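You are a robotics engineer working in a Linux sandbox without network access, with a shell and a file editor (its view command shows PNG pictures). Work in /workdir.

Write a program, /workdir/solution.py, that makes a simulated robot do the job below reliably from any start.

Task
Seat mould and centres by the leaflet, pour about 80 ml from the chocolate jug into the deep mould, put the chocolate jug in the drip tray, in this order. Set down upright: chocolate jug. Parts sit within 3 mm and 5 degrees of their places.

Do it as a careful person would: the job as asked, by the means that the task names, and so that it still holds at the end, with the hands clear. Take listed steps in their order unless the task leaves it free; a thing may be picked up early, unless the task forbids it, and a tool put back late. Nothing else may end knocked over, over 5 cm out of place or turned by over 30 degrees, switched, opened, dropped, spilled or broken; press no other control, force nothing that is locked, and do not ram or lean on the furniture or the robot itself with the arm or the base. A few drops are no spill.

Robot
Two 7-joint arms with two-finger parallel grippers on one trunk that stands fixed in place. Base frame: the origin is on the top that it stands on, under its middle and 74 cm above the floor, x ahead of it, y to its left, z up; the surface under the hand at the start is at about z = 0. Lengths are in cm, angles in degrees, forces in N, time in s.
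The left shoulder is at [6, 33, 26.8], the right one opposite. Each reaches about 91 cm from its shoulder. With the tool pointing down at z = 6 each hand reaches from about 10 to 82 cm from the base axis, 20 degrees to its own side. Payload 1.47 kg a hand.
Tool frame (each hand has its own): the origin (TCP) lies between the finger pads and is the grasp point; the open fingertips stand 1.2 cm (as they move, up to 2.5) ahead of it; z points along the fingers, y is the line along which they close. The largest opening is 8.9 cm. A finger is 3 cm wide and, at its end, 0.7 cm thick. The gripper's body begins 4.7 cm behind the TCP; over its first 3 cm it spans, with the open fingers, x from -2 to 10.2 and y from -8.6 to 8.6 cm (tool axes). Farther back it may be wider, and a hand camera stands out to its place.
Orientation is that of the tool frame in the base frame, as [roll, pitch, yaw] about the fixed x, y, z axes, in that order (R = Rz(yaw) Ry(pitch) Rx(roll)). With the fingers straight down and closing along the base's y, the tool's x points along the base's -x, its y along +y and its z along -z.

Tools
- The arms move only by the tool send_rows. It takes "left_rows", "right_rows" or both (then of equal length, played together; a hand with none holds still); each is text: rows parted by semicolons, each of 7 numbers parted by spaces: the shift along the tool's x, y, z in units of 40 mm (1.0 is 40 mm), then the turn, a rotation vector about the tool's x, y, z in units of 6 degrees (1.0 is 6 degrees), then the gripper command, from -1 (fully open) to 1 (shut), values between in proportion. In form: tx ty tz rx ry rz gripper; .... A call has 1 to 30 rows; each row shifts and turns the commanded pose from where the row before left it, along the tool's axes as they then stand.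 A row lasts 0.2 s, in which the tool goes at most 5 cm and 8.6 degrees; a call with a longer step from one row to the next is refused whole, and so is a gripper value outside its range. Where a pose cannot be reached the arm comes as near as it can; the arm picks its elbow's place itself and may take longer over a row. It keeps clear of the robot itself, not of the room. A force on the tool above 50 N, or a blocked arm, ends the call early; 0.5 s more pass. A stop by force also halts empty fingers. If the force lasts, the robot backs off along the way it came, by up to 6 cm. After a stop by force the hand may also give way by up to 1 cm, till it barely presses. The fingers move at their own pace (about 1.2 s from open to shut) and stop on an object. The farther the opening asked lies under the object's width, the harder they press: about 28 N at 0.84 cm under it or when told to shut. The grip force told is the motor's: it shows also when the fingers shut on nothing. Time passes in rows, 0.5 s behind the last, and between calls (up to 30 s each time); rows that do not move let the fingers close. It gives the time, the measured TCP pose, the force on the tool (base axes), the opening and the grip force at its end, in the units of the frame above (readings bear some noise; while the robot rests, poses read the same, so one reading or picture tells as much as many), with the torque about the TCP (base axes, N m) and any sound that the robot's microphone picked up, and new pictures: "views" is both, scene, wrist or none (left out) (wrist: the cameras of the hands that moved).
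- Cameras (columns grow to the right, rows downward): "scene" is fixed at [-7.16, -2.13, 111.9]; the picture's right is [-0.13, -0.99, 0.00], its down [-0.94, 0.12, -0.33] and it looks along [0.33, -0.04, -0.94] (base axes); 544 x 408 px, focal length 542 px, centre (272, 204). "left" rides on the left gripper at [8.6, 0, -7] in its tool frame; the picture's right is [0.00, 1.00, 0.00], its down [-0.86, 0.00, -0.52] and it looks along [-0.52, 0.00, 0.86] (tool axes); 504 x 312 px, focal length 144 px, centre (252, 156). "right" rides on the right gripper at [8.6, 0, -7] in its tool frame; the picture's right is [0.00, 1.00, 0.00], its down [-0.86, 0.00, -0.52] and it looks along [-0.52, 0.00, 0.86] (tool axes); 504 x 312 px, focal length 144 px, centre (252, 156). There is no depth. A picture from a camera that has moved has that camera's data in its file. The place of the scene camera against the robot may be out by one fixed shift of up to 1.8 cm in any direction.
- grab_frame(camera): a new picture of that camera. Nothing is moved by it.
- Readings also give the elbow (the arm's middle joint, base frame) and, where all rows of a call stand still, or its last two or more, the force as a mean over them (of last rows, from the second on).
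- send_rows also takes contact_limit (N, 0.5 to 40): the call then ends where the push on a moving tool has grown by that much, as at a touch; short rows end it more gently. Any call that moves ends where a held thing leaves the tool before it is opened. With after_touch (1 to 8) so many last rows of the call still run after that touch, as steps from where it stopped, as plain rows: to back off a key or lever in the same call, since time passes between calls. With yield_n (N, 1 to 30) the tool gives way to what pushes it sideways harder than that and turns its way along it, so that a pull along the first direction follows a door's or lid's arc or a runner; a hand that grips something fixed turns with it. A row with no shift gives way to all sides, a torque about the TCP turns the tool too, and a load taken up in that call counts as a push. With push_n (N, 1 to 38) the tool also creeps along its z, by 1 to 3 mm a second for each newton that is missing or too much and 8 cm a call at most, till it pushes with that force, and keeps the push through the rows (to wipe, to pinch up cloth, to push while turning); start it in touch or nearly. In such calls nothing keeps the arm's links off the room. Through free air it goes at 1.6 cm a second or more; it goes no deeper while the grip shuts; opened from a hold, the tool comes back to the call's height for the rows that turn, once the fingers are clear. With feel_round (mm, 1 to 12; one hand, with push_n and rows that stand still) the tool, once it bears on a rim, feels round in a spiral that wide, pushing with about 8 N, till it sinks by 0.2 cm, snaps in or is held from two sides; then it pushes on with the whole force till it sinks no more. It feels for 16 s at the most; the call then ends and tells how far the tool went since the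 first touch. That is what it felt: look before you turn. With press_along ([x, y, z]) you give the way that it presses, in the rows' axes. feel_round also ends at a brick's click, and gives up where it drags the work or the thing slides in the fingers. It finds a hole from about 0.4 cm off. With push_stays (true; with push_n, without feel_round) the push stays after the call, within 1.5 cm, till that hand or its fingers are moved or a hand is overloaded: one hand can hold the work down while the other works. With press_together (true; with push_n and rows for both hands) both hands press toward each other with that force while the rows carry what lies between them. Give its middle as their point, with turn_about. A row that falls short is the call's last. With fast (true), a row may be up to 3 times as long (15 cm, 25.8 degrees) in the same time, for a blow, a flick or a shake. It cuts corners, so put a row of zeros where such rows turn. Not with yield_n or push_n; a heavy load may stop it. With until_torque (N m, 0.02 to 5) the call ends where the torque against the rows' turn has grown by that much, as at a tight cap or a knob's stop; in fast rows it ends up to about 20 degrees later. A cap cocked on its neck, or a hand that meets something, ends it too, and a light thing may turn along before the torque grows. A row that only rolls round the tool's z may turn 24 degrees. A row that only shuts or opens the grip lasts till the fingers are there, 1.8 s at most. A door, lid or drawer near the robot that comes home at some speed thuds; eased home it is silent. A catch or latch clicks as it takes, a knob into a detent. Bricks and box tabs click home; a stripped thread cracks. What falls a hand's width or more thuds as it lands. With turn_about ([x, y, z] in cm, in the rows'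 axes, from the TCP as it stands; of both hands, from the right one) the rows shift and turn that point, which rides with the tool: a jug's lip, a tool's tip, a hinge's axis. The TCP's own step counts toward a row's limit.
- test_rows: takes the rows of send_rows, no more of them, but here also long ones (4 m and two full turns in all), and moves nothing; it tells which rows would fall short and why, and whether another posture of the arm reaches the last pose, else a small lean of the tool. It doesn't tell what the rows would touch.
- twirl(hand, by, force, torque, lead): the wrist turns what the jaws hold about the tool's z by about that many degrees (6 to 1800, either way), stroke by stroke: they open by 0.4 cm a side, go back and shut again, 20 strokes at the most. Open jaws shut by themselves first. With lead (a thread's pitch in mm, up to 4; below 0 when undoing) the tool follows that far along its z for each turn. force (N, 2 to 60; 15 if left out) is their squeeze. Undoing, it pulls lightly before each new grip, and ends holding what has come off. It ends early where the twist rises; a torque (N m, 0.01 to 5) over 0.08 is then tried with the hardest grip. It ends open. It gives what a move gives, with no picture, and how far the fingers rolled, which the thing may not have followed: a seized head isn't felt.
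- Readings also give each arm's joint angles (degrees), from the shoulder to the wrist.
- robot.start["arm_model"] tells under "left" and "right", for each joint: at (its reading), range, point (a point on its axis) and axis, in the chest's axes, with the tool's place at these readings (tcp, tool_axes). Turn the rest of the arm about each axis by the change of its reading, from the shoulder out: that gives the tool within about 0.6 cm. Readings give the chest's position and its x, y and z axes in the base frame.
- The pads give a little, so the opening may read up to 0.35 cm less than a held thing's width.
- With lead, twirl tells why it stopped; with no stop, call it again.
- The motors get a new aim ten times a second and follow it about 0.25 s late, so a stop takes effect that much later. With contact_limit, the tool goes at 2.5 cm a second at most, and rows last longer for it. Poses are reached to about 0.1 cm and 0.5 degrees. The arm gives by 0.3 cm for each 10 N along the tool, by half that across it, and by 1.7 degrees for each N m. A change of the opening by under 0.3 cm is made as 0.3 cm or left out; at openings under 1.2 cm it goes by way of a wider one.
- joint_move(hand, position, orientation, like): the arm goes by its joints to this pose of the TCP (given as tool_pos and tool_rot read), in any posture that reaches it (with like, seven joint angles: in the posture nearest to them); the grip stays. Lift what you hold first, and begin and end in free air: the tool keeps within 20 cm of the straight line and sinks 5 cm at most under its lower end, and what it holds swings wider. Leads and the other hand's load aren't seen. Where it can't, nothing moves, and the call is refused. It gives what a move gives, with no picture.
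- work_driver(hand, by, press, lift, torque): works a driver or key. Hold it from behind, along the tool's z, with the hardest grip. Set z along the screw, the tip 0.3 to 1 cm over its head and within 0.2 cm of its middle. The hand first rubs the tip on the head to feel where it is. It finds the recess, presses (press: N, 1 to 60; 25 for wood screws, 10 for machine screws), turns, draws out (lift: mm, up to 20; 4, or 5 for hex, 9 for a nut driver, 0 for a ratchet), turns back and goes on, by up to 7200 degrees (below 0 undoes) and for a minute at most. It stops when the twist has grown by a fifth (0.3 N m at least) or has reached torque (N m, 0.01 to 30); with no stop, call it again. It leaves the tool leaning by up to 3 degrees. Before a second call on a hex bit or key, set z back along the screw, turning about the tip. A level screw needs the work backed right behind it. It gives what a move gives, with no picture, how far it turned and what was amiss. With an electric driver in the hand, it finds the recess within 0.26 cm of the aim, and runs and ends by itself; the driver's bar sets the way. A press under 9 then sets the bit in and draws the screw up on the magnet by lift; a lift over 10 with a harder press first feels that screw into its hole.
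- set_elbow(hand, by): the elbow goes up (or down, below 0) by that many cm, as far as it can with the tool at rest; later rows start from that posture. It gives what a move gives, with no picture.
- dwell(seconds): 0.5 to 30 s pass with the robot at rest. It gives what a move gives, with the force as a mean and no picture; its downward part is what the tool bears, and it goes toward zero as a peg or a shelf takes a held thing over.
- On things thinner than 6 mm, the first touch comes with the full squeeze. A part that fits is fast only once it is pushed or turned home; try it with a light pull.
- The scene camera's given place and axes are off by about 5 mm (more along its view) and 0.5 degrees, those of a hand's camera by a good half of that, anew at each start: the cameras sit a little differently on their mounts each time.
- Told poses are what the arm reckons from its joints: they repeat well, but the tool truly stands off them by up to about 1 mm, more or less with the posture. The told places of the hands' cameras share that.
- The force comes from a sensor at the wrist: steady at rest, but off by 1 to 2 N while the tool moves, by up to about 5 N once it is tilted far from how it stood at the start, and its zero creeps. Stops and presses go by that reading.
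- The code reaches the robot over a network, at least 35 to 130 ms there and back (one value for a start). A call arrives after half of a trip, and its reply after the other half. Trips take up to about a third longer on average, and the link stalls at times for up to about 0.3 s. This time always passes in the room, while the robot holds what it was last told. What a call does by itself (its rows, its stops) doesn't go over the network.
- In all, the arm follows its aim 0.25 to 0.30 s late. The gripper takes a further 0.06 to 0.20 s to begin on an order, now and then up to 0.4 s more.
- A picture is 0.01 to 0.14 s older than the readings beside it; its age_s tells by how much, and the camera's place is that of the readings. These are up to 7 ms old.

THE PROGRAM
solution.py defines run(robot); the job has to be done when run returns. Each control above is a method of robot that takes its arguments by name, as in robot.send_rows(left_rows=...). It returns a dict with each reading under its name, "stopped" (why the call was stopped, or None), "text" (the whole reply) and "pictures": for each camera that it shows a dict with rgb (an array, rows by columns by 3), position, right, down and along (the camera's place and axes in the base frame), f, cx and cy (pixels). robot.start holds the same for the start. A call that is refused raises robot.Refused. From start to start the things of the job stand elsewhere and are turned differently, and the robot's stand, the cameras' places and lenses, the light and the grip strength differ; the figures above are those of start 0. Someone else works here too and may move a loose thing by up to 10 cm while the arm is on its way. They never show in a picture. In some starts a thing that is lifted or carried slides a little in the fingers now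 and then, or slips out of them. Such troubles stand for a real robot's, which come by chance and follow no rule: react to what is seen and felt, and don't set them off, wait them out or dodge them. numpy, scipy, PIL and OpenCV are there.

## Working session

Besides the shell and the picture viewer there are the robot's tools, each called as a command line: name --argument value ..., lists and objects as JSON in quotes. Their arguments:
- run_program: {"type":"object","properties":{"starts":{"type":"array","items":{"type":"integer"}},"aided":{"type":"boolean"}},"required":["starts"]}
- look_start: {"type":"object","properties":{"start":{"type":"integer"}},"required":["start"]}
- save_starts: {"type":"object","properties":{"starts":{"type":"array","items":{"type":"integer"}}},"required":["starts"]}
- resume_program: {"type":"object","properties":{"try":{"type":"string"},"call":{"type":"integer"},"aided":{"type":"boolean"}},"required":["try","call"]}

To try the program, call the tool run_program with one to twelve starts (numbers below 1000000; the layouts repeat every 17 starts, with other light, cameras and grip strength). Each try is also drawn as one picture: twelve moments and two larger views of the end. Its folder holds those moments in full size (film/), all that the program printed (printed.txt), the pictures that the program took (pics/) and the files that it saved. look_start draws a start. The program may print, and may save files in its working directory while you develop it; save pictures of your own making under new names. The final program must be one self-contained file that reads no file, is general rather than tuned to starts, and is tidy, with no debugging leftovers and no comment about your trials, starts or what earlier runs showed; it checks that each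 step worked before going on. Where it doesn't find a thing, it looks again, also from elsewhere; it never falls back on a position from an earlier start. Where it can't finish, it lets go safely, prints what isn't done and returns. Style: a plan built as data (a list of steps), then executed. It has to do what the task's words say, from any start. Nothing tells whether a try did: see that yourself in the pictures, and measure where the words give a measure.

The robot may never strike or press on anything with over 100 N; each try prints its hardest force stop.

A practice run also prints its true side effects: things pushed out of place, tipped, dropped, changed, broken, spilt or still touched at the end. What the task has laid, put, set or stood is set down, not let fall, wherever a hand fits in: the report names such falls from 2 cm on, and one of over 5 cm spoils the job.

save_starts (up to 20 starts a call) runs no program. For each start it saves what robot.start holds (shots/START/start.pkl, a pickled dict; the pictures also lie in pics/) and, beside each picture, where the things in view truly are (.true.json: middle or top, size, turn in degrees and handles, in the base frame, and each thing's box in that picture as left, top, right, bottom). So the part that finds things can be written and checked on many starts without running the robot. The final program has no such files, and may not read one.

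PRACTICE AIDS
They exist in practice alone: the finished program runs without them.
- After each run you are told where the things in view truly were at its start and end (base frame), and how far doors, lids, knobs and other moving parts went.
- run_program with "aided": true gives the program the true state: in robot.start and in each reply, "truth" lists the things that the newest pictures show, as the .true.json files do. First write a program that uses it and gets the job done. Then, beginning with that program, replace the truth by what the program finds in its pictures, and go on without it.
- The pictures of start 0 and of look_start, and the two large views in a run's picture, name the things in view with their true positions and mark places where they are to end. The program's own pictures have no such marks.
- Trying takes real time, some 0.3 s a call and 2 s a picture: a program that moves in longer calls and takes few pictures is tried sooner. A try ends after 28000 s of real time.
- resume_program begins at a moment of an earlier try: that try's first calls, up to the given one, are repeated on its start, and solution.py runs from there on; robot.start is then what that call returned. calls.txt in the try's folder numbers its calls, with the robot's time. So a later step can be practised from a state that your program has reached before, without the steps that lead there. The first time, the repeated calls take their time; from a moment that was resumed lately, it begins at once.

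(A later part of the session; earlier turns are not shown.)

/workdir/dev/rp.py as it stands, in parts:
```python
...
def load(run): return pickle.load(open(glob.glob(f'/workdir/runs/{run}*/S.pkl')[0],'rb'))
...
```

run_program --starts '[7026,7094,7002,7007,7113,7068,7046,7029,7003,7098]' --aided true

```text
start 7026: the program ran to its end; ended at 877 s after 569 calls; force stops 0; side effects: none; picture: runs/058_start7026/film.png
truly, at the start (base frame, cm): steel carrier middle [48.0, -14.9, 0.7], turned -15.0 degrees; deep mould middle [71.7, 12.5, 3.0], turned -1.0 degrees; marshmallow centre middle [11.2, 12.2, 1.0], turned -32.0 degrees; biscuit centre middle [19.0, 12.5, 1.0], turned -99.0 degrees; marzipan centre middle [1.0, 9.1, 1.0], turned 63.0 degrees; biscuit centre middle [16.9, -2.0, 1.8], turned -2.0 degrees; marzipan centre middle [19.6, 3.6, 1.8], turned 24.0 degrees; marshmallow centre middle [16.7, -7.1, 1.8], turned -2.0 degrees; marshmallow centre middle [23.3, -9.6, 1.8], turned -55.0 degrees; marzipan centre middle [31.8, 9.6, 1.0], turned -4.0 degrees; biscuit centre middle [22.1, -2.1, 1.8], turned -2.0 degrees; marzipan centre middle [26.1, 4.6, 1.8], turned 164.0 degrees; biscuit centre middle [26.6, -4.6, 1.8], turned -106.0 degrees; marshmallow centre middle [28.1, -10.7, 1.8], turned 136.0 degrees; chocolate jug middle [67.4, -2.4, 4.3], turned -94.0 degrees; drip tray top [87.8, -7.8, 0.4], turned 17.0 degrees
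truly, at the end (base frame, cm): steel carrier middle [48.0, -14.9, 0.7], turned -15.0 degrees; deep mould middle [48.1, -14.8, 1.5], turned -15.0 degrees; marshmallow centre middle [40.7, -16.5, 1.9], turned -91.0 degrees; biscuit centre middle [54.0, -19.9, 1.9], turned -158.0 degrees; marzipan centre middle [49.5, -18.7, 1.9], turned 33.0 degrees; biscuit centre middle [45.2, -17.8, 1.9], turned 13.0 degrees; marzipan centre middle [54.9, -16.4, 1.9], turned -21.0 degrees; marshmallow centre middle [50.5, -15.4, 1.9], turned 25.0 degrees; marshmallow centre middle [46.0, -14.2, 1.9], turned -40.0 degrees; marzipan centre middle [46.9, -10.6, 1.9], turned -34.0 degrees; biscuit centre middle [51.4, -11.9, 1.9], turned 13.0 degrees; marzipan centre middle [41.6, -13.1, 1.9], turned 163.0 degrees; biscuit centre middle [42.4, -9.7, 1.9], turned -79.0 degrees; marshmallow centre middle [55.8, -13.0, 1.9], turned 152.0 degrees; chocolate jug middle [87.1, -7.9, 4.7], turned -164.0 degrees; drip tray top [87.8, -7.8, 0.4], turned 17.0 degrees
seat a biscuit centre in row 1, place 1: the biscuit centre does not stand in its cavity
About 84 of 96 ml are poured.
All done.
real 1145 cpu 68 pics 165

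start 7094: the program ran to its end; ended at 866 s after 554 calls; force stops 0; side effects: none; picture: runs/058_start7094/film.png
truly, at the start (base frame, cm): steel carrier middle [48.0, -14.9, 0.7], turned -15.0 degrees; deep mould middle [71.7, 12.5, 3.0], turned -1.0 degrees; marshmallow centre middle [11.2, 12.2, 1.0], turned -32.0 degrees; biscuit centre middle [19.0, 12.5, 1.0], turned -99.0 degrees; marzipan centre middle [1.0, 9.1, 1.0], turned 63.0 degrees; biscuit centre middle [16.9, -2.0, 1.8], turned -2.0 degrees; marzipan centre middle [19.6, 3.6, 1.8], turned 24.0 degrees; marshmallow centre middle [16.7, -7.2, 1.8], turned -2.0 degrees; marshmallow centre middle [23.3, -9.6, 1.8], turned -55.0 degrees; marzipan centre middle [31.8, 9.6, 1.0], turned -4.0 degrees; biscuit centre middle [22.1, -2.1, 1.8], turned -2.0 degrees; marzipan centre middle [26.1, 4.6, 1.8], turned 164.0 degrees; biscuit centre middle [26.6, -4.6, 1.8], turned -106.0 degrees; marshmallow centre middle [28.1, -10.7, 1.8], turned 136.0 degrees; chocolate jug middle [67.4, -2.4, 4.3], turned -94.0 degrees; drip tray top [87.8, -7.9, 0.4], turned 17.0 degrees
truly, at the end (base frame, cm): steel carrier middle [48.0, -14.9, 0.7], turned -15.0 degrees; deep mould middle [48.0, -14.8, 1.5], turned -14.0 degrees; marshmallow centre middle [40.5, -16.5, 1.9], turned -91.0 degrees; biscuit centre middle [53.8, -19.9, 1.9], turned -157.0 degrees; marzipan centre middle [49.3, -18.8, 1.9], turned 33.0 degrees; biscuit centre middle [45.0, -17.7, 1.9], turned -86.0 degrees; marzipan centre middle [54.7, -16.5, 1.9], turned -21.0 degrees; marshmallow centre middle [50.3, -15.4, 1.9], turned 27.0 degrees; marshmallow centre middle [45.9, -14.2, 1.9], turned -39.0 degrees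; marzipan centre middle [46.7, -10.6, 1.9], turned -33.0 degrees; biscuit centre middle [51.2, -11.9, 1.9], turned 12.0 degrees; marzipan centre middle [41.4, -13.0, 1.9], turned 133.0 degrees; biscuit centre middle [42.4, -9.6, 1.9], turned -92.0 degrees; marshmallow centre middle [55.6, -13.0, 1.9], turned 151.0 degrees; chocolate jug middle [87.0, -8.0, 4.7], turned -163.0 degrees; drip tray top [87.8, -7.9, 0.4], turned 17.0 degrees
seat a biscuit centre in row 3, place 2: the biscuit centre is not where it should be between the fingers
seat a biscuit centre in row 3, place 2: the biscuit centre is not to be seen where it was
check that all centres are seated: the mould cannot be made out
pour 80 ml into the mould: the jug has slid in the hand
About 79 of 99 ml are poured.
About 76 of 99 ml are poured.
All done.
real 1140 cpu 79 pics 181

start 7002: the program ran to its end; ended at 805 s after 513 calls; force stops 0; side effects: none; picture: runs/058_start7002/film.png
truly, at the start (base frame, cm): steel carrier middle [21.8, -6.8, 0.7], turned -161.0 degrees; deep mould middle [45.1, -33.0, 3.0], turned -90.0 degrees; marshmallow centre middle [45.2, 36.2, 1.0], turned -173.0 degrees; biscuit centre middle [34.8, 43.1, 1.0], turned -174.0 degrees; marzipan centre middle [54.2, 30.4, 1.8], turned 8.0 degrees; biscuit centre middle [48.2, 24.3, 1.8], turned 103.0 degrees; marzipan centre middle [55.3, 22.5, 1.8], turned 150.0 degrees; marshmallow centre middle [16.5, 30.2, 1.0], turned 26.0 degrees; marshmallow centre middle [25.3, 12.3, 1.0], turned -15.0 degrees; marzipan centre middle [54.5, 18.4, 1.8], turned 108.0 degrees; biscuit centre middle [49.6, 20.2, 1.8], turned -147.0 degrees; marzipan centre middle [53.6, 11.1, 1.8], turned 57.0 degrees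; biscuit centre middle [33.7, 11.2, 1.0], turned -146.0 degrees; marshmallow centre middle [23.7, 19.1, 1.0], turned -70.0 degrees; chocolate jug middle [31.3, -25.5, 4.3], turned 106.0 degrees; drip tray top [23.2, -42.2, 0.4], turned -103.0 degrees
truly, at the end (base frame, cm): steel carrier middle [21.8, -6.8, 0.7], turned -161.0 degrees; deep mould middle [21.9, -6.7, 1.5], turned 19.0 degrees; marshmallow centre middle [27.3, -1.1, 1.9], turned 128.0 degrees; biscuit centre middle [14.2, -5.5, 1.9], turned 83.0 degrees; marzipan centre middle [18.7, -4.0, 1.9], turned -67.0 degrees; biscuit centre middle [23.0, -2.5, 1.9], turned 43.0 degrees; marzipan centre middle [15.3, -8.8, 1.9], turned 90.0 degrees; marshmallow centre middle [19.7, -7.4, 1.9], turned 77.0 degrees; marshmallow centre middle [16.6, -12.3, 1.9], turned -46.0 degrees; marzipan centre middle [28.4, -4.6, 1.9], turned 62.0 degrees; biscuit centre middle [20.9, -10.7, 1.9], turned 154.0 degrees; marzipan centre middle [25.2, -9.3, 1.9], turned 43.0 degrees; biscuit centre middle [29.5, -8.0, 1.9], turned -160.0 degrees; marshmallow centre middle [24.0, -5.9, 1.9], turned -84.0 degrees; chocolate jug middle [23.0, -41.4, 4.7], turned 104.0 degrees; drip tray top [23.2, -42.2, 0.4], turned -103.0 degrees
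About 79 of 102 ml are poured.
All done.
real 1154 cpu 61 pics 147

start 7007: the program ran to its end; ended at 1033 s after 616 calls; force stops 0; side effects: none; picture: runs/058_start7007/film.png
truly, at the start (base frame, cm): steel carrier middle [29.5, -1.2, 0.7], turned 95.0 degrees; deep mould middle [42.9, -31.8, 3.0], turned -84.0 degrees; marshmallow centre middle [22.4, 43.6, 1.0], turned -81.0 degrees; biscuit centre middle [29.3, 48.5, 1.0], turned -31.0 degrees; marzipan centre middle [58.1, 39.6, 1.0], turned 114.0 degrees; biscuit centre middle [26.7, 33.9, 1.8], turned 52.0 degrees; marzipan centre middle [36.0, 27.3, 1.8], turned -127.0 degrees; marshmallow centre middle [19.2, 30.2, 1.0], turned 86.0 degrees; marshmallow centre middle [18.2, 24.3, 1.0], turned 85.0 degrees; marzipan centre middle [36.3, 23.2, 1.8], turned -49.0 degrees; biscuit centre middle [31.1, 22.9, 1.8], turned 176.0 degrees; marzipan centre middle [42.3, 23.9, 1.0], turned -27.0 degrees; biscuit centre middle [28.0, 16.4, 1.8], turned 167.0 degrees; marshmallow centre middle [18.5, 19.2, 1.0], turned 85.0 degrees; chocolate jug middle [22.5, -25.3, 4.3], turned 140.0 degrees; drip tray top [28.4, -43.8, 0.4], turned -91.0 degrees
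truly, at the end (base frame, cm): steel carrier middle [29.5, -1.2, 0.7], turned 95.0 degrees; deep mould middle [29.6, -1.2, 1.5], turned -85.0 degrees; marshmallow centre middle [33.8, -7.7, 1.9], turned -162.0 degrees; biscuit centre middle [32.6, 6.1, 1.9], turned -106.0 degrees; marzipan centre middle [33.0, 1.5, 1.9], turned 54.0 degrees; biscuit centre middle [33.3, -3.2, 1.9], turned 23.0 degrees; marzipan centre middle [29.0, 5.6, 1.9], turned -126.0 degrees; marshmallow centre middle [29.4, 1.1, 1.9], turned 88.0 degrees; marshmallow centre middle [29.8, -3.5, 1.9], turned 161.0 degrees; marzipan centre middle [26.2, -3.7, 1.9], turned -78.0 degrees; biscuit centre middle [25.8, 0.7, 1.9], turned 160.0 degrees; marzipan centre middle [30.3, -8.0, 1.9], turned -72.0 degrees; biscuit centre middle [26.6, -8.4, 1.9], turned 154.0 degrees; marshmallow centre middle [25.4, 5.4, 1.9], turned -75.0 degrees; chocolate jug middle [28.5, -42.9, 4.7], turned 77.0 degrees; drip tray top [28.4, -43.8, 0.4], turned -91.0 degrees
About 86 of 95 ml are poured.
All done.
real 1432 cpu 101 pics 178

start 7113: the program ran to its end; ended at 941 s after 602 calls; force stops 0; side effects: none; picture: runs/058_start7113/film.png
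truly, at the start (base frame, cm): steel carrier middle [32.6, -0.7, 0.7], turned -75.0 degrees; deep mould middle [45.8, -30.9, 3.0], turned -86.0 degrees; marshmallow centre middle [25.7, 35.3, 1.8], turned 129.0 degrees; biscuit centre middle [33.7, 40.7, 1.8], turned -173.0 degrees; marzipan centre middle [55.1, 39.0, 1.0], turned 115.0 degrees; biscuit centre middle [36.6, 31.2, 1.8], turned 86.0 degrees; marzipan centre middle [41.0, 34.2, 1.8], turned 9.0 degrees; marshmallow centre middle [27.4, 29.5, 1.8], turned 47.0 degrees; marshmallow centre middle [30.3, 24.9, 1.8], turned -164.0 degrees; marzipan centre middle [53.8, 27.1, 1.0], turned -1.0 degrees; biscuit centre middle [42.5, 27.0, 1.8], turned 105.0 degrees; marzipan centre middle [51.8, 11.8, 1.0], turned -87.0 degrees; biscuit centre middle [38.9, 22.9, 1.8], turned -60.0 degrees; marshmallow centre middle [30.7, 15.8, 1.0], turned -55.0 degrees; chocolate jug middle [31.2, -23.3, 4.3], turned 82.0 degrees; drip tray top [22.4, -39.6, 0.4], turned -56.0 degrees
truly, at the end (base frame, cm): steel carrier middle [32.6, -0.7, 0.7], turned -75.0 degrees; deep mould middle [32.5, -0.6, 1.5], turned -75.0 degrees; marshmallow centre middle [37.7, -6.3, 1.9], turned 99.0 degrees; biscuit centre middle [34.1, 7.0, 1.9], turned 127.0 degrees; marzipan centre middle [35.3, 2.6, 1.9], turned 70.0 degrees; biscuit centre middle [36.5, -1.8, 1.9], turned 41.0 degrees; marzipan centre middle [30.7, 6.1, 1.9], turned -36.0 degrees; marshmallow centre middle [31.9, 1.6, 1.9], turned 49.0 degrees; marshmallow centre middle [33.2, -2.8, 1.9], turned -179.0 degrees; marzipan centre middle [34.4, -7.2, 1.9], turned -41.0 degrees; biscuit centre middle [28.4, 0.7, 1.9], turned 61.0 degrees; marzipan centre middle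 [29.8, -3.7, 1.9], turned -117.0 degrees; biscuit centre middle [30.9, -8.1, 1.9], turned -74.0 degrees; marshmallow centre middle [27.2, 5.1, 1.9], turned -1.0 degrees; chocolate jug middle [23.0, -39.1, 4.7], turned 42.0 degrees; drip tray top [22.4, -39.6, 0.4], turned -56.0 degrees
seat a marshmallow centre in row 1, place 4: a finger met something by the marshmallow centre
seat a marshmallow centre in row 1, place 4: a finger met something by the marshmallow centre
About 78 of 95 ml are poured.
All done.
real 1266 cpu 73 pics 176

start 7068: the program ran to its end; ended at 921 s after 563 calls; force stops 0; side effects: none; picture: runs/058_start7068/film.png
truly, at the start (base frame, cm): steel carrier middle [41.1, 8.4, 0.7], turned -88.0 degrees; deep mould middle [49.1, -21.6, 3.0], turned -68.0 degrees; marshmallow centre middle [28.8, 45.9, 1.8], turned -111.0 degrees; biscuit centre middle [33.7, 44.0, 1.8], turned -111.0 degrees; marzipan centre middle [54.0, 43.9, 1.0], turned -159.0 degrees; biscuit centre middle [31.8, 39.1, 1.8], turned -111.0 degrees; marzipan centre middle [39.8, 36.9, 1.8], turned 86.0 degrees; marshmallow centre middle [26.9, 41.0, 1.8], turned -111.0 degrees; marshmallow centre middle [23.4, 35.3, 1.8], turned 117.0 degrees; marzipan centre middle [46.7, 32.4, 1.0], turned 76.0 degrees; biscuit centre middle [34.6, 35.9, 1.8], turned -74.0 degrees; marzipan centre middle [53.6, 13.4, 1.0], turned 24.0 degrees; biscuit centre middle [27.5, 30.4, 1.8], turned 109.0 degrees; marshmallow centre middle [23.1, 31.4, 1.8], turned -111.0 degrees; chocolate jug middle [17.3, -15.8, 4.3], turned -144.0 degrees; drip tray top [30.1, -36.5, 0.4], turned -79.0 degrees
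truly, at the end (base frame, cm): steel carrier middle [41.1, 8.4, 0.7], turned -88.0 degrees; deep mould middle [41.2, 8.4, 1.5], turned -88.0 degrees; marshmallow centre middle [45.1, 1.6, 1.9], turned -173.0 degrees; biscuit centre middle [44.5, 15.6, 1.9], turned -156.0 degrees; marzipan centre middle [44.8, 10.9, 1.9], turned 156.0 degrees; biscuit centre middle [44.8, 6.2, 1.9], turned -156.0 degrees; marzipan centre middle [40.9, 15.4, 1.9], turned 55.0 degrees; marshmallow centre middle [41.1, 10.6, 1.9], turned -141.0 degrees; marshmallow centre middle [41.2, 6.1, 1.9], turned 87.0 degrees; marzipan centre middle [41.5, 1.6, 1.9], turned 29.0 degrees; biscuit centre middle [37.4, 10.7, 1.9], turned -120.0 degrees; marzipan centre middle [37.6, 6.1, 1.9], turned 9.0 degrees; biscuit centre middle [37.8, 1.3, 1.9], turned 80.0 degrees; marshmallow centre middle [37.3, 15.2, 1.9], turned -172.0 degrees; chocolate jug middle [29.3, -36.4, 4.7], turned 170.0 degrees; drip tray top [30.1, -36.5, 0.4], turned -79.0 degrees
check that all centres are seated: some centres had to be seated again
pour 80 ml into the mould: the jug has slid in the hand
About 77 of 100 ml are poured.
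About 78 of 100 ml are poured.
All done.
real 1257 cpu 109 pics 171

start 7046: the program ran to its end; ended at 11 s after 16 calls; force stops 0; side effects: none; picture: runs/058_start7046/film.png
truly, at the start (base frame, cm): steel carrier middle [50.8, -1.1, 0.7], turned -110.0 degrees; deep mould middle [79.9, 11.4, 3.0], turned -5.0 degrees; marshmallow centre middle [8.8, -3.0, 1.3], turned -146.0 degrees; biscuit centre middle [7.1, 13.6, 1.0], turned 143.0 degrees; marzipan centre middle [13.0, 17.8, 1.0], turned 89.0 degrees; biscuit centre middle [17.1, 4.4, 1.8], turned -28.0 degrees; marzipan centre middle [24.2, 25.0, 1.0], turned 109.0 degrees; marshmallow centre middle [17.5, -12.7, 1.0], turned 77.0 degrees; marshmallow centre middle [23.6, -0.2, 1.8], turned 0.0 degrees; marzipan centre middle [21.4, 17.2, 1.0], turned -101.0 degrees; biscuit centre middle [21.0, 4.7, 1.8], turned -86.0 degrees; marzipan centre middle [28.9, 7.8, 1.8], turned 46.0 degrees; biscuit centre middle [33.8, 9.9, 1.0], turned 33.0 degrees; marshmallow centre middle [29.1, -10.7, 1.0], turned 99.0 degrees; chocolate jug middle [70.6, -6.1, 4.3], turned 108.0 degrees; drip tray top [90.9, -11.1, 0.4], turned 29.0 degrees
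truly, at the end (base frame, cm): steel carrier middle [50.8, -1.1, 0.7], turned -110.0 degrees; deep mould middle [79.9, 11.4, 3.0], turned -5.0 degrees; marshmallow centre middle [8.8, -3.0, 1.3], turned -146.0 degrees; biscuit centre middle [7.1, 13.6, 1.0], turned 143.0 degrees; marzipan centre middle [13.0, 17.8, 1.0], turned 89.0 degrees; biscuit centre middle [17.1, 4.4, 1.8], turned -28.0 degrees; marzipan centre middle [24.2, 25.0, 1.0], turned 109.0 degrees; marshmallow centre middle [17.5, -12.7, 1.0], turned 77.0 degrees; marshmallow centre middle [23.6, -0.2, 1.8], turned 0.0 degrees; marzipan centre middle [21.4, 17.2, 1.0], turned -101.0 degrees; biscuit centre middle [21.0, 4.7, 1.8], turned -86.0 degrees; marzipan centre middle [28.9, 7.8, 1.8], turned 46.0 degrees; biscuit centre middle [33.8, 9.9, 1.0], turned 33.0 degrees; marshmallow centre middle [29.1, -10.7, 1.0], turned 99.0 degrees; chocolate jug middle [70.6, -6.1, 4.3], turned 108.0 degrees; drip tray top [90.9, -11.1, 0.4], turned 29.0 degrees
find the things on the table: the left arm was stopped: stopped (left hand): the arm was blocked (hand on something outside); the commanded pose is now the measured one
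find the things on the table: the left arm was stopped: stopped (left hand): the arm was blocked (hand on something outside); the commanded pose is now the measured one
find the things on the table: the left arm was stopped: stopped (left hand): the arm was blocked; the commanded pose is now the measured one
find the things on the table: the left arm was stopped: stopped (left hand): the arm was blocked; the commanded pose is now the measured one
take the hands clear: the left arm was stopped: stopped (left hand): the arm was blocked; the commanded pose is now the measured one
take the hands clear: the left arm was stopped: stopped (left hand): the arm was blocked (hand on something outside); the commanded pose is now the measured one
take the hands clear: the left arm was stopped: stopped (left hand): the arm was blocked (hand on something outside); the commanded pose is now the measured one
take the hands clear: the left arm was stopped: stopped (left hand): the arm was blocked (hand on something outside); the commanded pose is now the measured one
Not done: find the things on the table; check the left camera; check the right camera; read the leaflet; seat the mould on the carrier; check that all centres are seated; pour 80 ml into the mould; stand the jug in the drip tray; check the amount and top it up if need be; check that the jug is in the drip tray; take the hands clear
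real 15 cpu 1 pics 8

start 7029: the program ran to its end; ended at 858 s after 523 calls; force stops 0; side effects: none; picture: runs/058_start7029/film.png
truly, at the start (base frame, cm): steel carrier middle [50.8, -1.1, 0.7], turned -110.0 degrees; deep mould middle [79.9, 11.4, 3.0], turned -5.0 degrees; marshmallow centre middle [8.8, -3.0, 1.3], turned -146.0 degrees; biscuit centre middle [7.2, 13.6, 1.0], turned 143.0 degrees; marzipan centre middle [13.0, 17.8, 1.0], turned 89.0 degrees; biscuit centre middle [17.1, 4.4, 1.8], turned -28.0 degrees; marzipan centre middle [24.2, 25.0, 1.0], turned 109.0 degrees; marshmallow centre middle [17.5, -12.7, 1.0], turned 77.0 degrees; marshmallow centre middle [23.6, -0.2, 1.8], turned 0.0 degrees; marzipan centre middle [21.4, 17.2, 1.0], turned -101.0 degrees; biscuit centre middle [21.0, 4.7, 1.8], turned -86.0 degrees; marzipan centre middle [28.9, 7.8, 1.8], turned 46.0 degrees; biscuit centre middle [33.8, 9.9, 1.0], turned 33.0 degrees; marshmallow centre middle [29.1, -10.7, 1.0], turned 99.0 degrees; chocolate jug middle [70.6, -6.1, 4.3], turned 108.0 degrees; drip tray top [90.9, -11.1, 0.4], turned 29.0 degrees
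truly, at the end (base frame, cm): steel carrier middle [50.8, -1.1, 0.7], turned -110.0 degrees; deep mould middle [50.8, -1.1, 1.5], turned -111.0 degrees; marshmallow centre middle [51.8, -8.6, 1.9], turned 160.0 degrees; biscuit centre middle [56.6, 4.1, 1.9], turned -167.0 degrees; marzipan centre middle [55.0, -0.2, 1.9], turned 47.0 degrees; biscuit centre middle [53.3, -4.4, 1.9], turned -73.0 degrees; marzipan centre middle [53.3, 5.3, 1.9], turned 81.0 degrees; marshmallow centre middle [51.7, 1.1, 1.9], turned 122.0 degrees; marshmallow centre middle [50.0, -3.1, 1.9], turned 31.0 degrees; marzipan centre middle [48.4, -7.5, 1.9], turned -148.0 degrees; biscuit centre middle [48.3, 2.3, 1.9], turned -100.0 degrees; marzipan centre middle [46.7, -2.0, 1.9], turned 16.0 degrees; biscuit centre middle [45.2, -6.2, 1.9], turned 18.0 degrees; marshmallow centre middle [49.9, 6.6, 1.9], turned 129.0 degrees; chocolate jug middle [89.9, -11.9, 4.7], turned -17.0 degrees; drip tray top [90.9, -11.1, 0.4], turned 29.0 degrees
seat a biscuit centre in row 3, place 2: the biscuit centre is not to be seen where it was
seat a marzipan centre in row 3, place 3: the right arm was stopped: stopped in row 1 (right hand): the held thing left the tool; the commanded pose is now the measured one
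About 77 of 99 ml are poured.
All done.
real 1239 cpu 83 pics 158

start 7003: the program ran to its end; ended at 1180 s after 748 calls; force stops 0; side effects: none; picture: runs/058_start7003/film.png
truly, at the start (base frame, cm): steel carrier middle [28.1, -4.0, 0.7], turned 4.0 degrees; deep mould middle [41.5, -31.9, 3.0], turned -86.0 degrees; marshmallow centre middle [26.2, 43.5, 1.0], turned -171.0 degrees; biscuit centre middle [30.5, 38.3, 1.8], turned -83.0 degrees; marzipan centre middle [36.8, 44.7, 1.0], turned -168.0 degrees; biscuit centre middle [31.1, 33.1, 1.8], turned -83.0 degrees; marzipan centre middle [44.7, 25.9, 1.0], turned 6.0 degrees; marshmallow centre middle [23.1, 29.4, 1.8], turned -100.0 degrees; marshmallow centre middle [28.5, 24.8, 1.8], turned 109.0 degrees; marzipan centre middle [49.5, 24.9, 1.0], turned -153.0 degrees; biscuit centre middle [31.7, 28.0, 1.8], turned -83.0 degrees; marzipan centre middle [40.5, 8.9, 1.0], turned 99.0 degrees; biscuit centre middle [44.4, 3.1, 1.0], turned -147.0 degrees; marshmallow centre middle [33.4, 10.0, 1.0], turned -96.0 degrees; chocolate jug middle [21.5, -23.4, 4.3], turned 59.0 degrees; drip tray top [23.5, -38.7, 0.4], turned -61.0 degrees
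truly, at the end (base frame, cm): steel carrier middle [28.1, -4.0, 0.7], turned 4.0 degrees; deep mould middle [28.0, -4.1, 1.5], turned 5.0 degrees; marshmallow centre middle [34.6, 0.0, 1.9], turned 7.0 degrees; biscuit centre middle [20.8, -1.0, 1.9], turned -162.0 degrees; marzipan centre middle [25.3, -0.7, 1.9], turned -16.0 degrees; biscuit centre middle [29.9, -0.2, 1.9], turned -67.0 degrees; marzipan centre middle [34.9, -3.6, 1.9], turned -37.0 degrees; marshmallow centre middle [25.7, -4.3, 1.9], turned -114.0 degrees; marshmallow centre middle [30.2, -3.9, 1.9], turned 94.0 degrees; marzipan centre middle [21.1, -4.6, 1.9], turned 146.0 degrees; biscuit centre middle [25.9, -7.9, 1.9], turned -98.0 degrees; marzipan centre middle [30.5, -7.5, 1.9], turned 69.0 degrees; biscuit centre middle [35.1, -7.1, 1.9], turned -147.0 degrees; marshmallow centre middle [21.3, -8.3, 1.9], turned -126.0 degrees; chocolate jug middle [23.6, -38.0, 4.7], turned 76.0 degrees; drip tray top [23.5, -38.7, 0.4], turned -61.0 degrees
seat a biscuit centre in row 1, place 1: the biscuit centre is no longer where it was
check that all centres are seated: some centres had to be seated again
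check that all centres are seated: some centres had to be seated again
pour 80 ml into the mould: the jug has slid in the hand
pour 80 ml into the mould: the jug has slid in the hand
About 75 of 98 ml are poured.
All done.
real 1633 cpu 143 pics 235

start 7098: the program ran to its end; ended at 808 s after 514 calls; force stops 0; side effects: none; picture: runs/058_start7098/film.png
truly, at the start (base frame, cm): steel carrier middle [28.2, 4.2, 0.7], turned 169.0 degrees; deep mould middle [50.2, -25.6, 3.0], turned -77.0 degrees; marshmallow centre middle [42.4, 49.3, 1.0], turned -44.0 degrees; biscuit centre middle [42.2, 44.5, 1.8], turned 74.0 degrees; marzipan centre middle [59.4, 40.0, 1.0], turned 2.0 degrees; biscuit centre middle [39.9, 38.6, 1.8], turned -3.0 degrees; marzipan centre middle [46.7, 37.6, 1.8], turned -66.0 degrees; marshmallow centre middle [34.8, 36.6, 1.8], turned -90.0 degrees; marshmallow centre middle [34.8, 31.4, 1.8], turned -90.0 degrees; marzipan centre middle [57.5, 28.7, 1.0], turned -130.0 degrees; biscuit centre middle [40.0, 31.4, 1.8], turned -90.0 degrees; marzipan centre middle [58.1, 10.9, 1.0], turned 155.0 degrees; biscuit centre middle [48.9, 11.5, 1.0], turned 134.0 degrees; marshmallow centre middle [34.2, 24.9, 1.8], turned -16.0 degrees; chocolate jug middle [27.6, -20.6, 4.3], turned -1.0 degrees; drip tray top [27.6, -37.4, 0.4], turned -56.0 degrees
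truly, at the end (base frame, cm): steel carrier middle [28.2, 4.2, 0.7], turned 169.0 degrees; deep mould middle [28.1, 4.2, 1.5], turned -11.0 degrees; marshmallow centre middle [35.6, 6.4, 1.9], turned -134.0 degrees; biscuit centre middle [22.0, 9.0, 1.9], turned -1.0 degrees; marzipan centre middle [26.5, 8.1, 1.9], turned -58.0 degrees; biscuit centre middle [31.1, 7.3, 1.9], turned -63.0 degrees; marzipan centre middle [21.4, 5.5, 1.9], turned -126.0 degrees; marshmallow centre middle [25.9, 4.5, 1.9], turned -152.0 degrees; marshmallow centre middle [30.3, 3.8, 1.9], turned -104.0 degrees; marzipan centre middle [34.8, 2.8, 1.9], turned -175.0 degrees; biscuit centre middle [25.2, 1.2, 1.9], turned -150.0 degrees; marzipan centre middle [29.6, 0.1, 1.9], turned 110.0 degrees; biscuit centre middle [34.2, -0.7, 1.9], turned 105.0 degrees; marshmallow centre middle [20.6, 2.0, 1.9], turned -16.0 degrees; chocolate jug middle [28.1, -36.8, 4.7], turned 48.0 degrees; drip tray top [27.6, -37.4, 0.4], turned -56.0 degrees
seat a marzipan centre in row 2, place 4: the right arm was stopped: stopped in row 1 (right hand): the held thing left the tool; the commanded pose is now the measured one
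About 78 of 100 ml are poured.
All done.
real 1163 cpu 65 pics 157
```

```bash
cd /workdir
cut -c1-220 runs/058_start7046/log.txt; ./py - <<'E'
from rp import *
for n in (7046,7029,7114,7094,7026):
    st=pickle.load(open(f'shots/{n}/start.pkl','rb')); print(n,st['left_tool_pos'],st['left_joint angles'],st['left_elbow'],st['right_tool_pos'],st['chest position'])
E
```

```text
   0.0 STEP find the things on the table (call 0)
   0.0   #1 look 0 survey<carry_out<carry_out
   0.0   #2 look 1 survey<carry_out<carry_out
   1.7   #3 joint l [49.59 38.12 34.98] h178 p-8 q[68, 44, -117, 105, 56, 107, 131] o8.88 g0.1 F[0.2, 0.2, 0.0] stopped (left hand): the arm was blocked (hand on something outside)  
   1.7 SETBACK the left arm was stopped: stopped (left hand): the arm was blocked (hand on something outside); the commanded pose is now the measured one
   1.7   #4 look 2 survey<carry_out<carry_out
   1.7   #5 look 3 survey<carry_out<carry_out
   2.9   #6 joint l [49.8  38.24 34.27] h177 p-7 q[68, 44, -116, 105, 55, 106, 130] o8.88 g0.1 F[0.1, -0.2, 0.2] stopped (left hand): the arm was blocked (hand on something outside)  
   2.9 SETBACK the left arm was stopped: stopped (left hand): the arm was blocked (hand on something outside); the commanded pose is now the measured one
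   2.9   #7 look 4 survey<carry_out<carry_out
   2.9   #8 look 5 survey<carry_out<carry_out
   4.2   #9 joint l [49.97 38.46 34.05] h176 p-7 q[68, 44, -115, 105, 55, 105, 129] o8.88 g0.0 F[0.0, -0.2, 0.1] stopped (left hand): the arm was blocked  
   4.2 SETBACK the left arm was stopped: stopped (left hand): the arm was blocked; the commanded pose is now the measured one
   4.2   #10 look 6 survey<carry_out<carry_out
   4.2   #11 look 7 survey<carry_out<carry_out
   5.4   #12 joint l [50.08 38.58 33.79] h176 p-7 q[67, 44, -115, 105, 55, 105, 129] o8.88 g0.1 F[0.2, -0.1, 0.1] stopped (left hand): the arm was blocked  
   5.4 SETBACK the left arm was stopped: stopped (left hand): the arm was blocked; the commanded pose is now the measured one
   5.4 STEP take the hands clear (call 12)
   7.3   #13 joint l [50.07 37.58 33.3 ] h176 p-6 q[69, 45, -115, 106, 55, 105, 129] o8.88 g0.0 F[0.0, 0.0, 0.0] stopped (left hand): the arm was blocked  
   7.3 SETBACK the left arm was stopped: stopped (left hand): the arm was blocked; the commanded pose is now the measured one
   8.7   #14 joint l [50.04 38.88 30.09] h174 p-3 q[66, 43, -108, 107, 52, 102, 127] o8.88 g0.1 F[0.2, -0.1, 0.0] stopped (left hand): the arm was blocked (hand on something outside)  
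   8.7 SETBACK the left arm was stopped: stopped (left hand): the arm was blocked (hand on something outside); the commanded pose is now the measured one
   9.8   #15 joint l [50.21 38.15 30.39] h172 p-4 q[66, 41, -108, 106, 52, 102, 126] o8.88 g0.1 F[-0.1, 0.4, -0.5] stopped (left hand): the arm was blocked (hand on something outside)  
   9.8 SETBACK the left arm was stopped: stopped (left hand): the arm was blocked (hand on something outside); the commanded pose is now the measured one
  10.9   #16 joint l [50.39 37.29 30.8 ] h171 p-5 q[67, 40, -108, 106, 53, 103, 126] o8.88 g0.0 F[0.0, -0.1, 0.0] stopped (left hand): the arm was blocked (hand on something outside)  
  10.9 SETBACK the left arm was stopped: stopped (left hand): the arm was blocked (hand on something outside); the commanded pose is now the measured one
7046 [50.35, 36.62, 30.9] [68.4, 63.8, -117.4, 105.8, 56.0, 106.1, 131.1] [19.62, 11.3, 41.91] [37.71, -10.53, 37.33] [0.0, 0.01, 26.81]
7029 [37.67, 26.91, 32.51] [16.4, -30.6, -4.2, 129.1, -2.2, 81.5, -166.8] [-3.91, 36.31, 54.7] [36.71, -13.56, 34.01] [0.0, 0.0, 26.8]
7114 [38.86, 25.13, 31.44] [18.9, -27.7, -4.3, 128.9, -2.0, 78.8, -164.5] [-2.4, 36.33, 55.21] [37.72, -10.53, 36.38] [-0.01, 0.01, 26.82]
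7094 [42.14, 19.06, 31.27] [31.5, -18.2, -8.9, 121.2, -2.9, 76.7, -156.3] [2.79, 35.9, 56.29] [36.66, -13.68, 41.77] [0.02, 0.01, 26.8]
7026 [35.64, 16.2, 40.32] [26.2, -24.5, 2.4, 111.8, 1.0, 92.7, -151.6] [-0.7, 36.1, 55.6] [35.56, -16.34, 37.38] [0.0, -0.02, 26.79]
```

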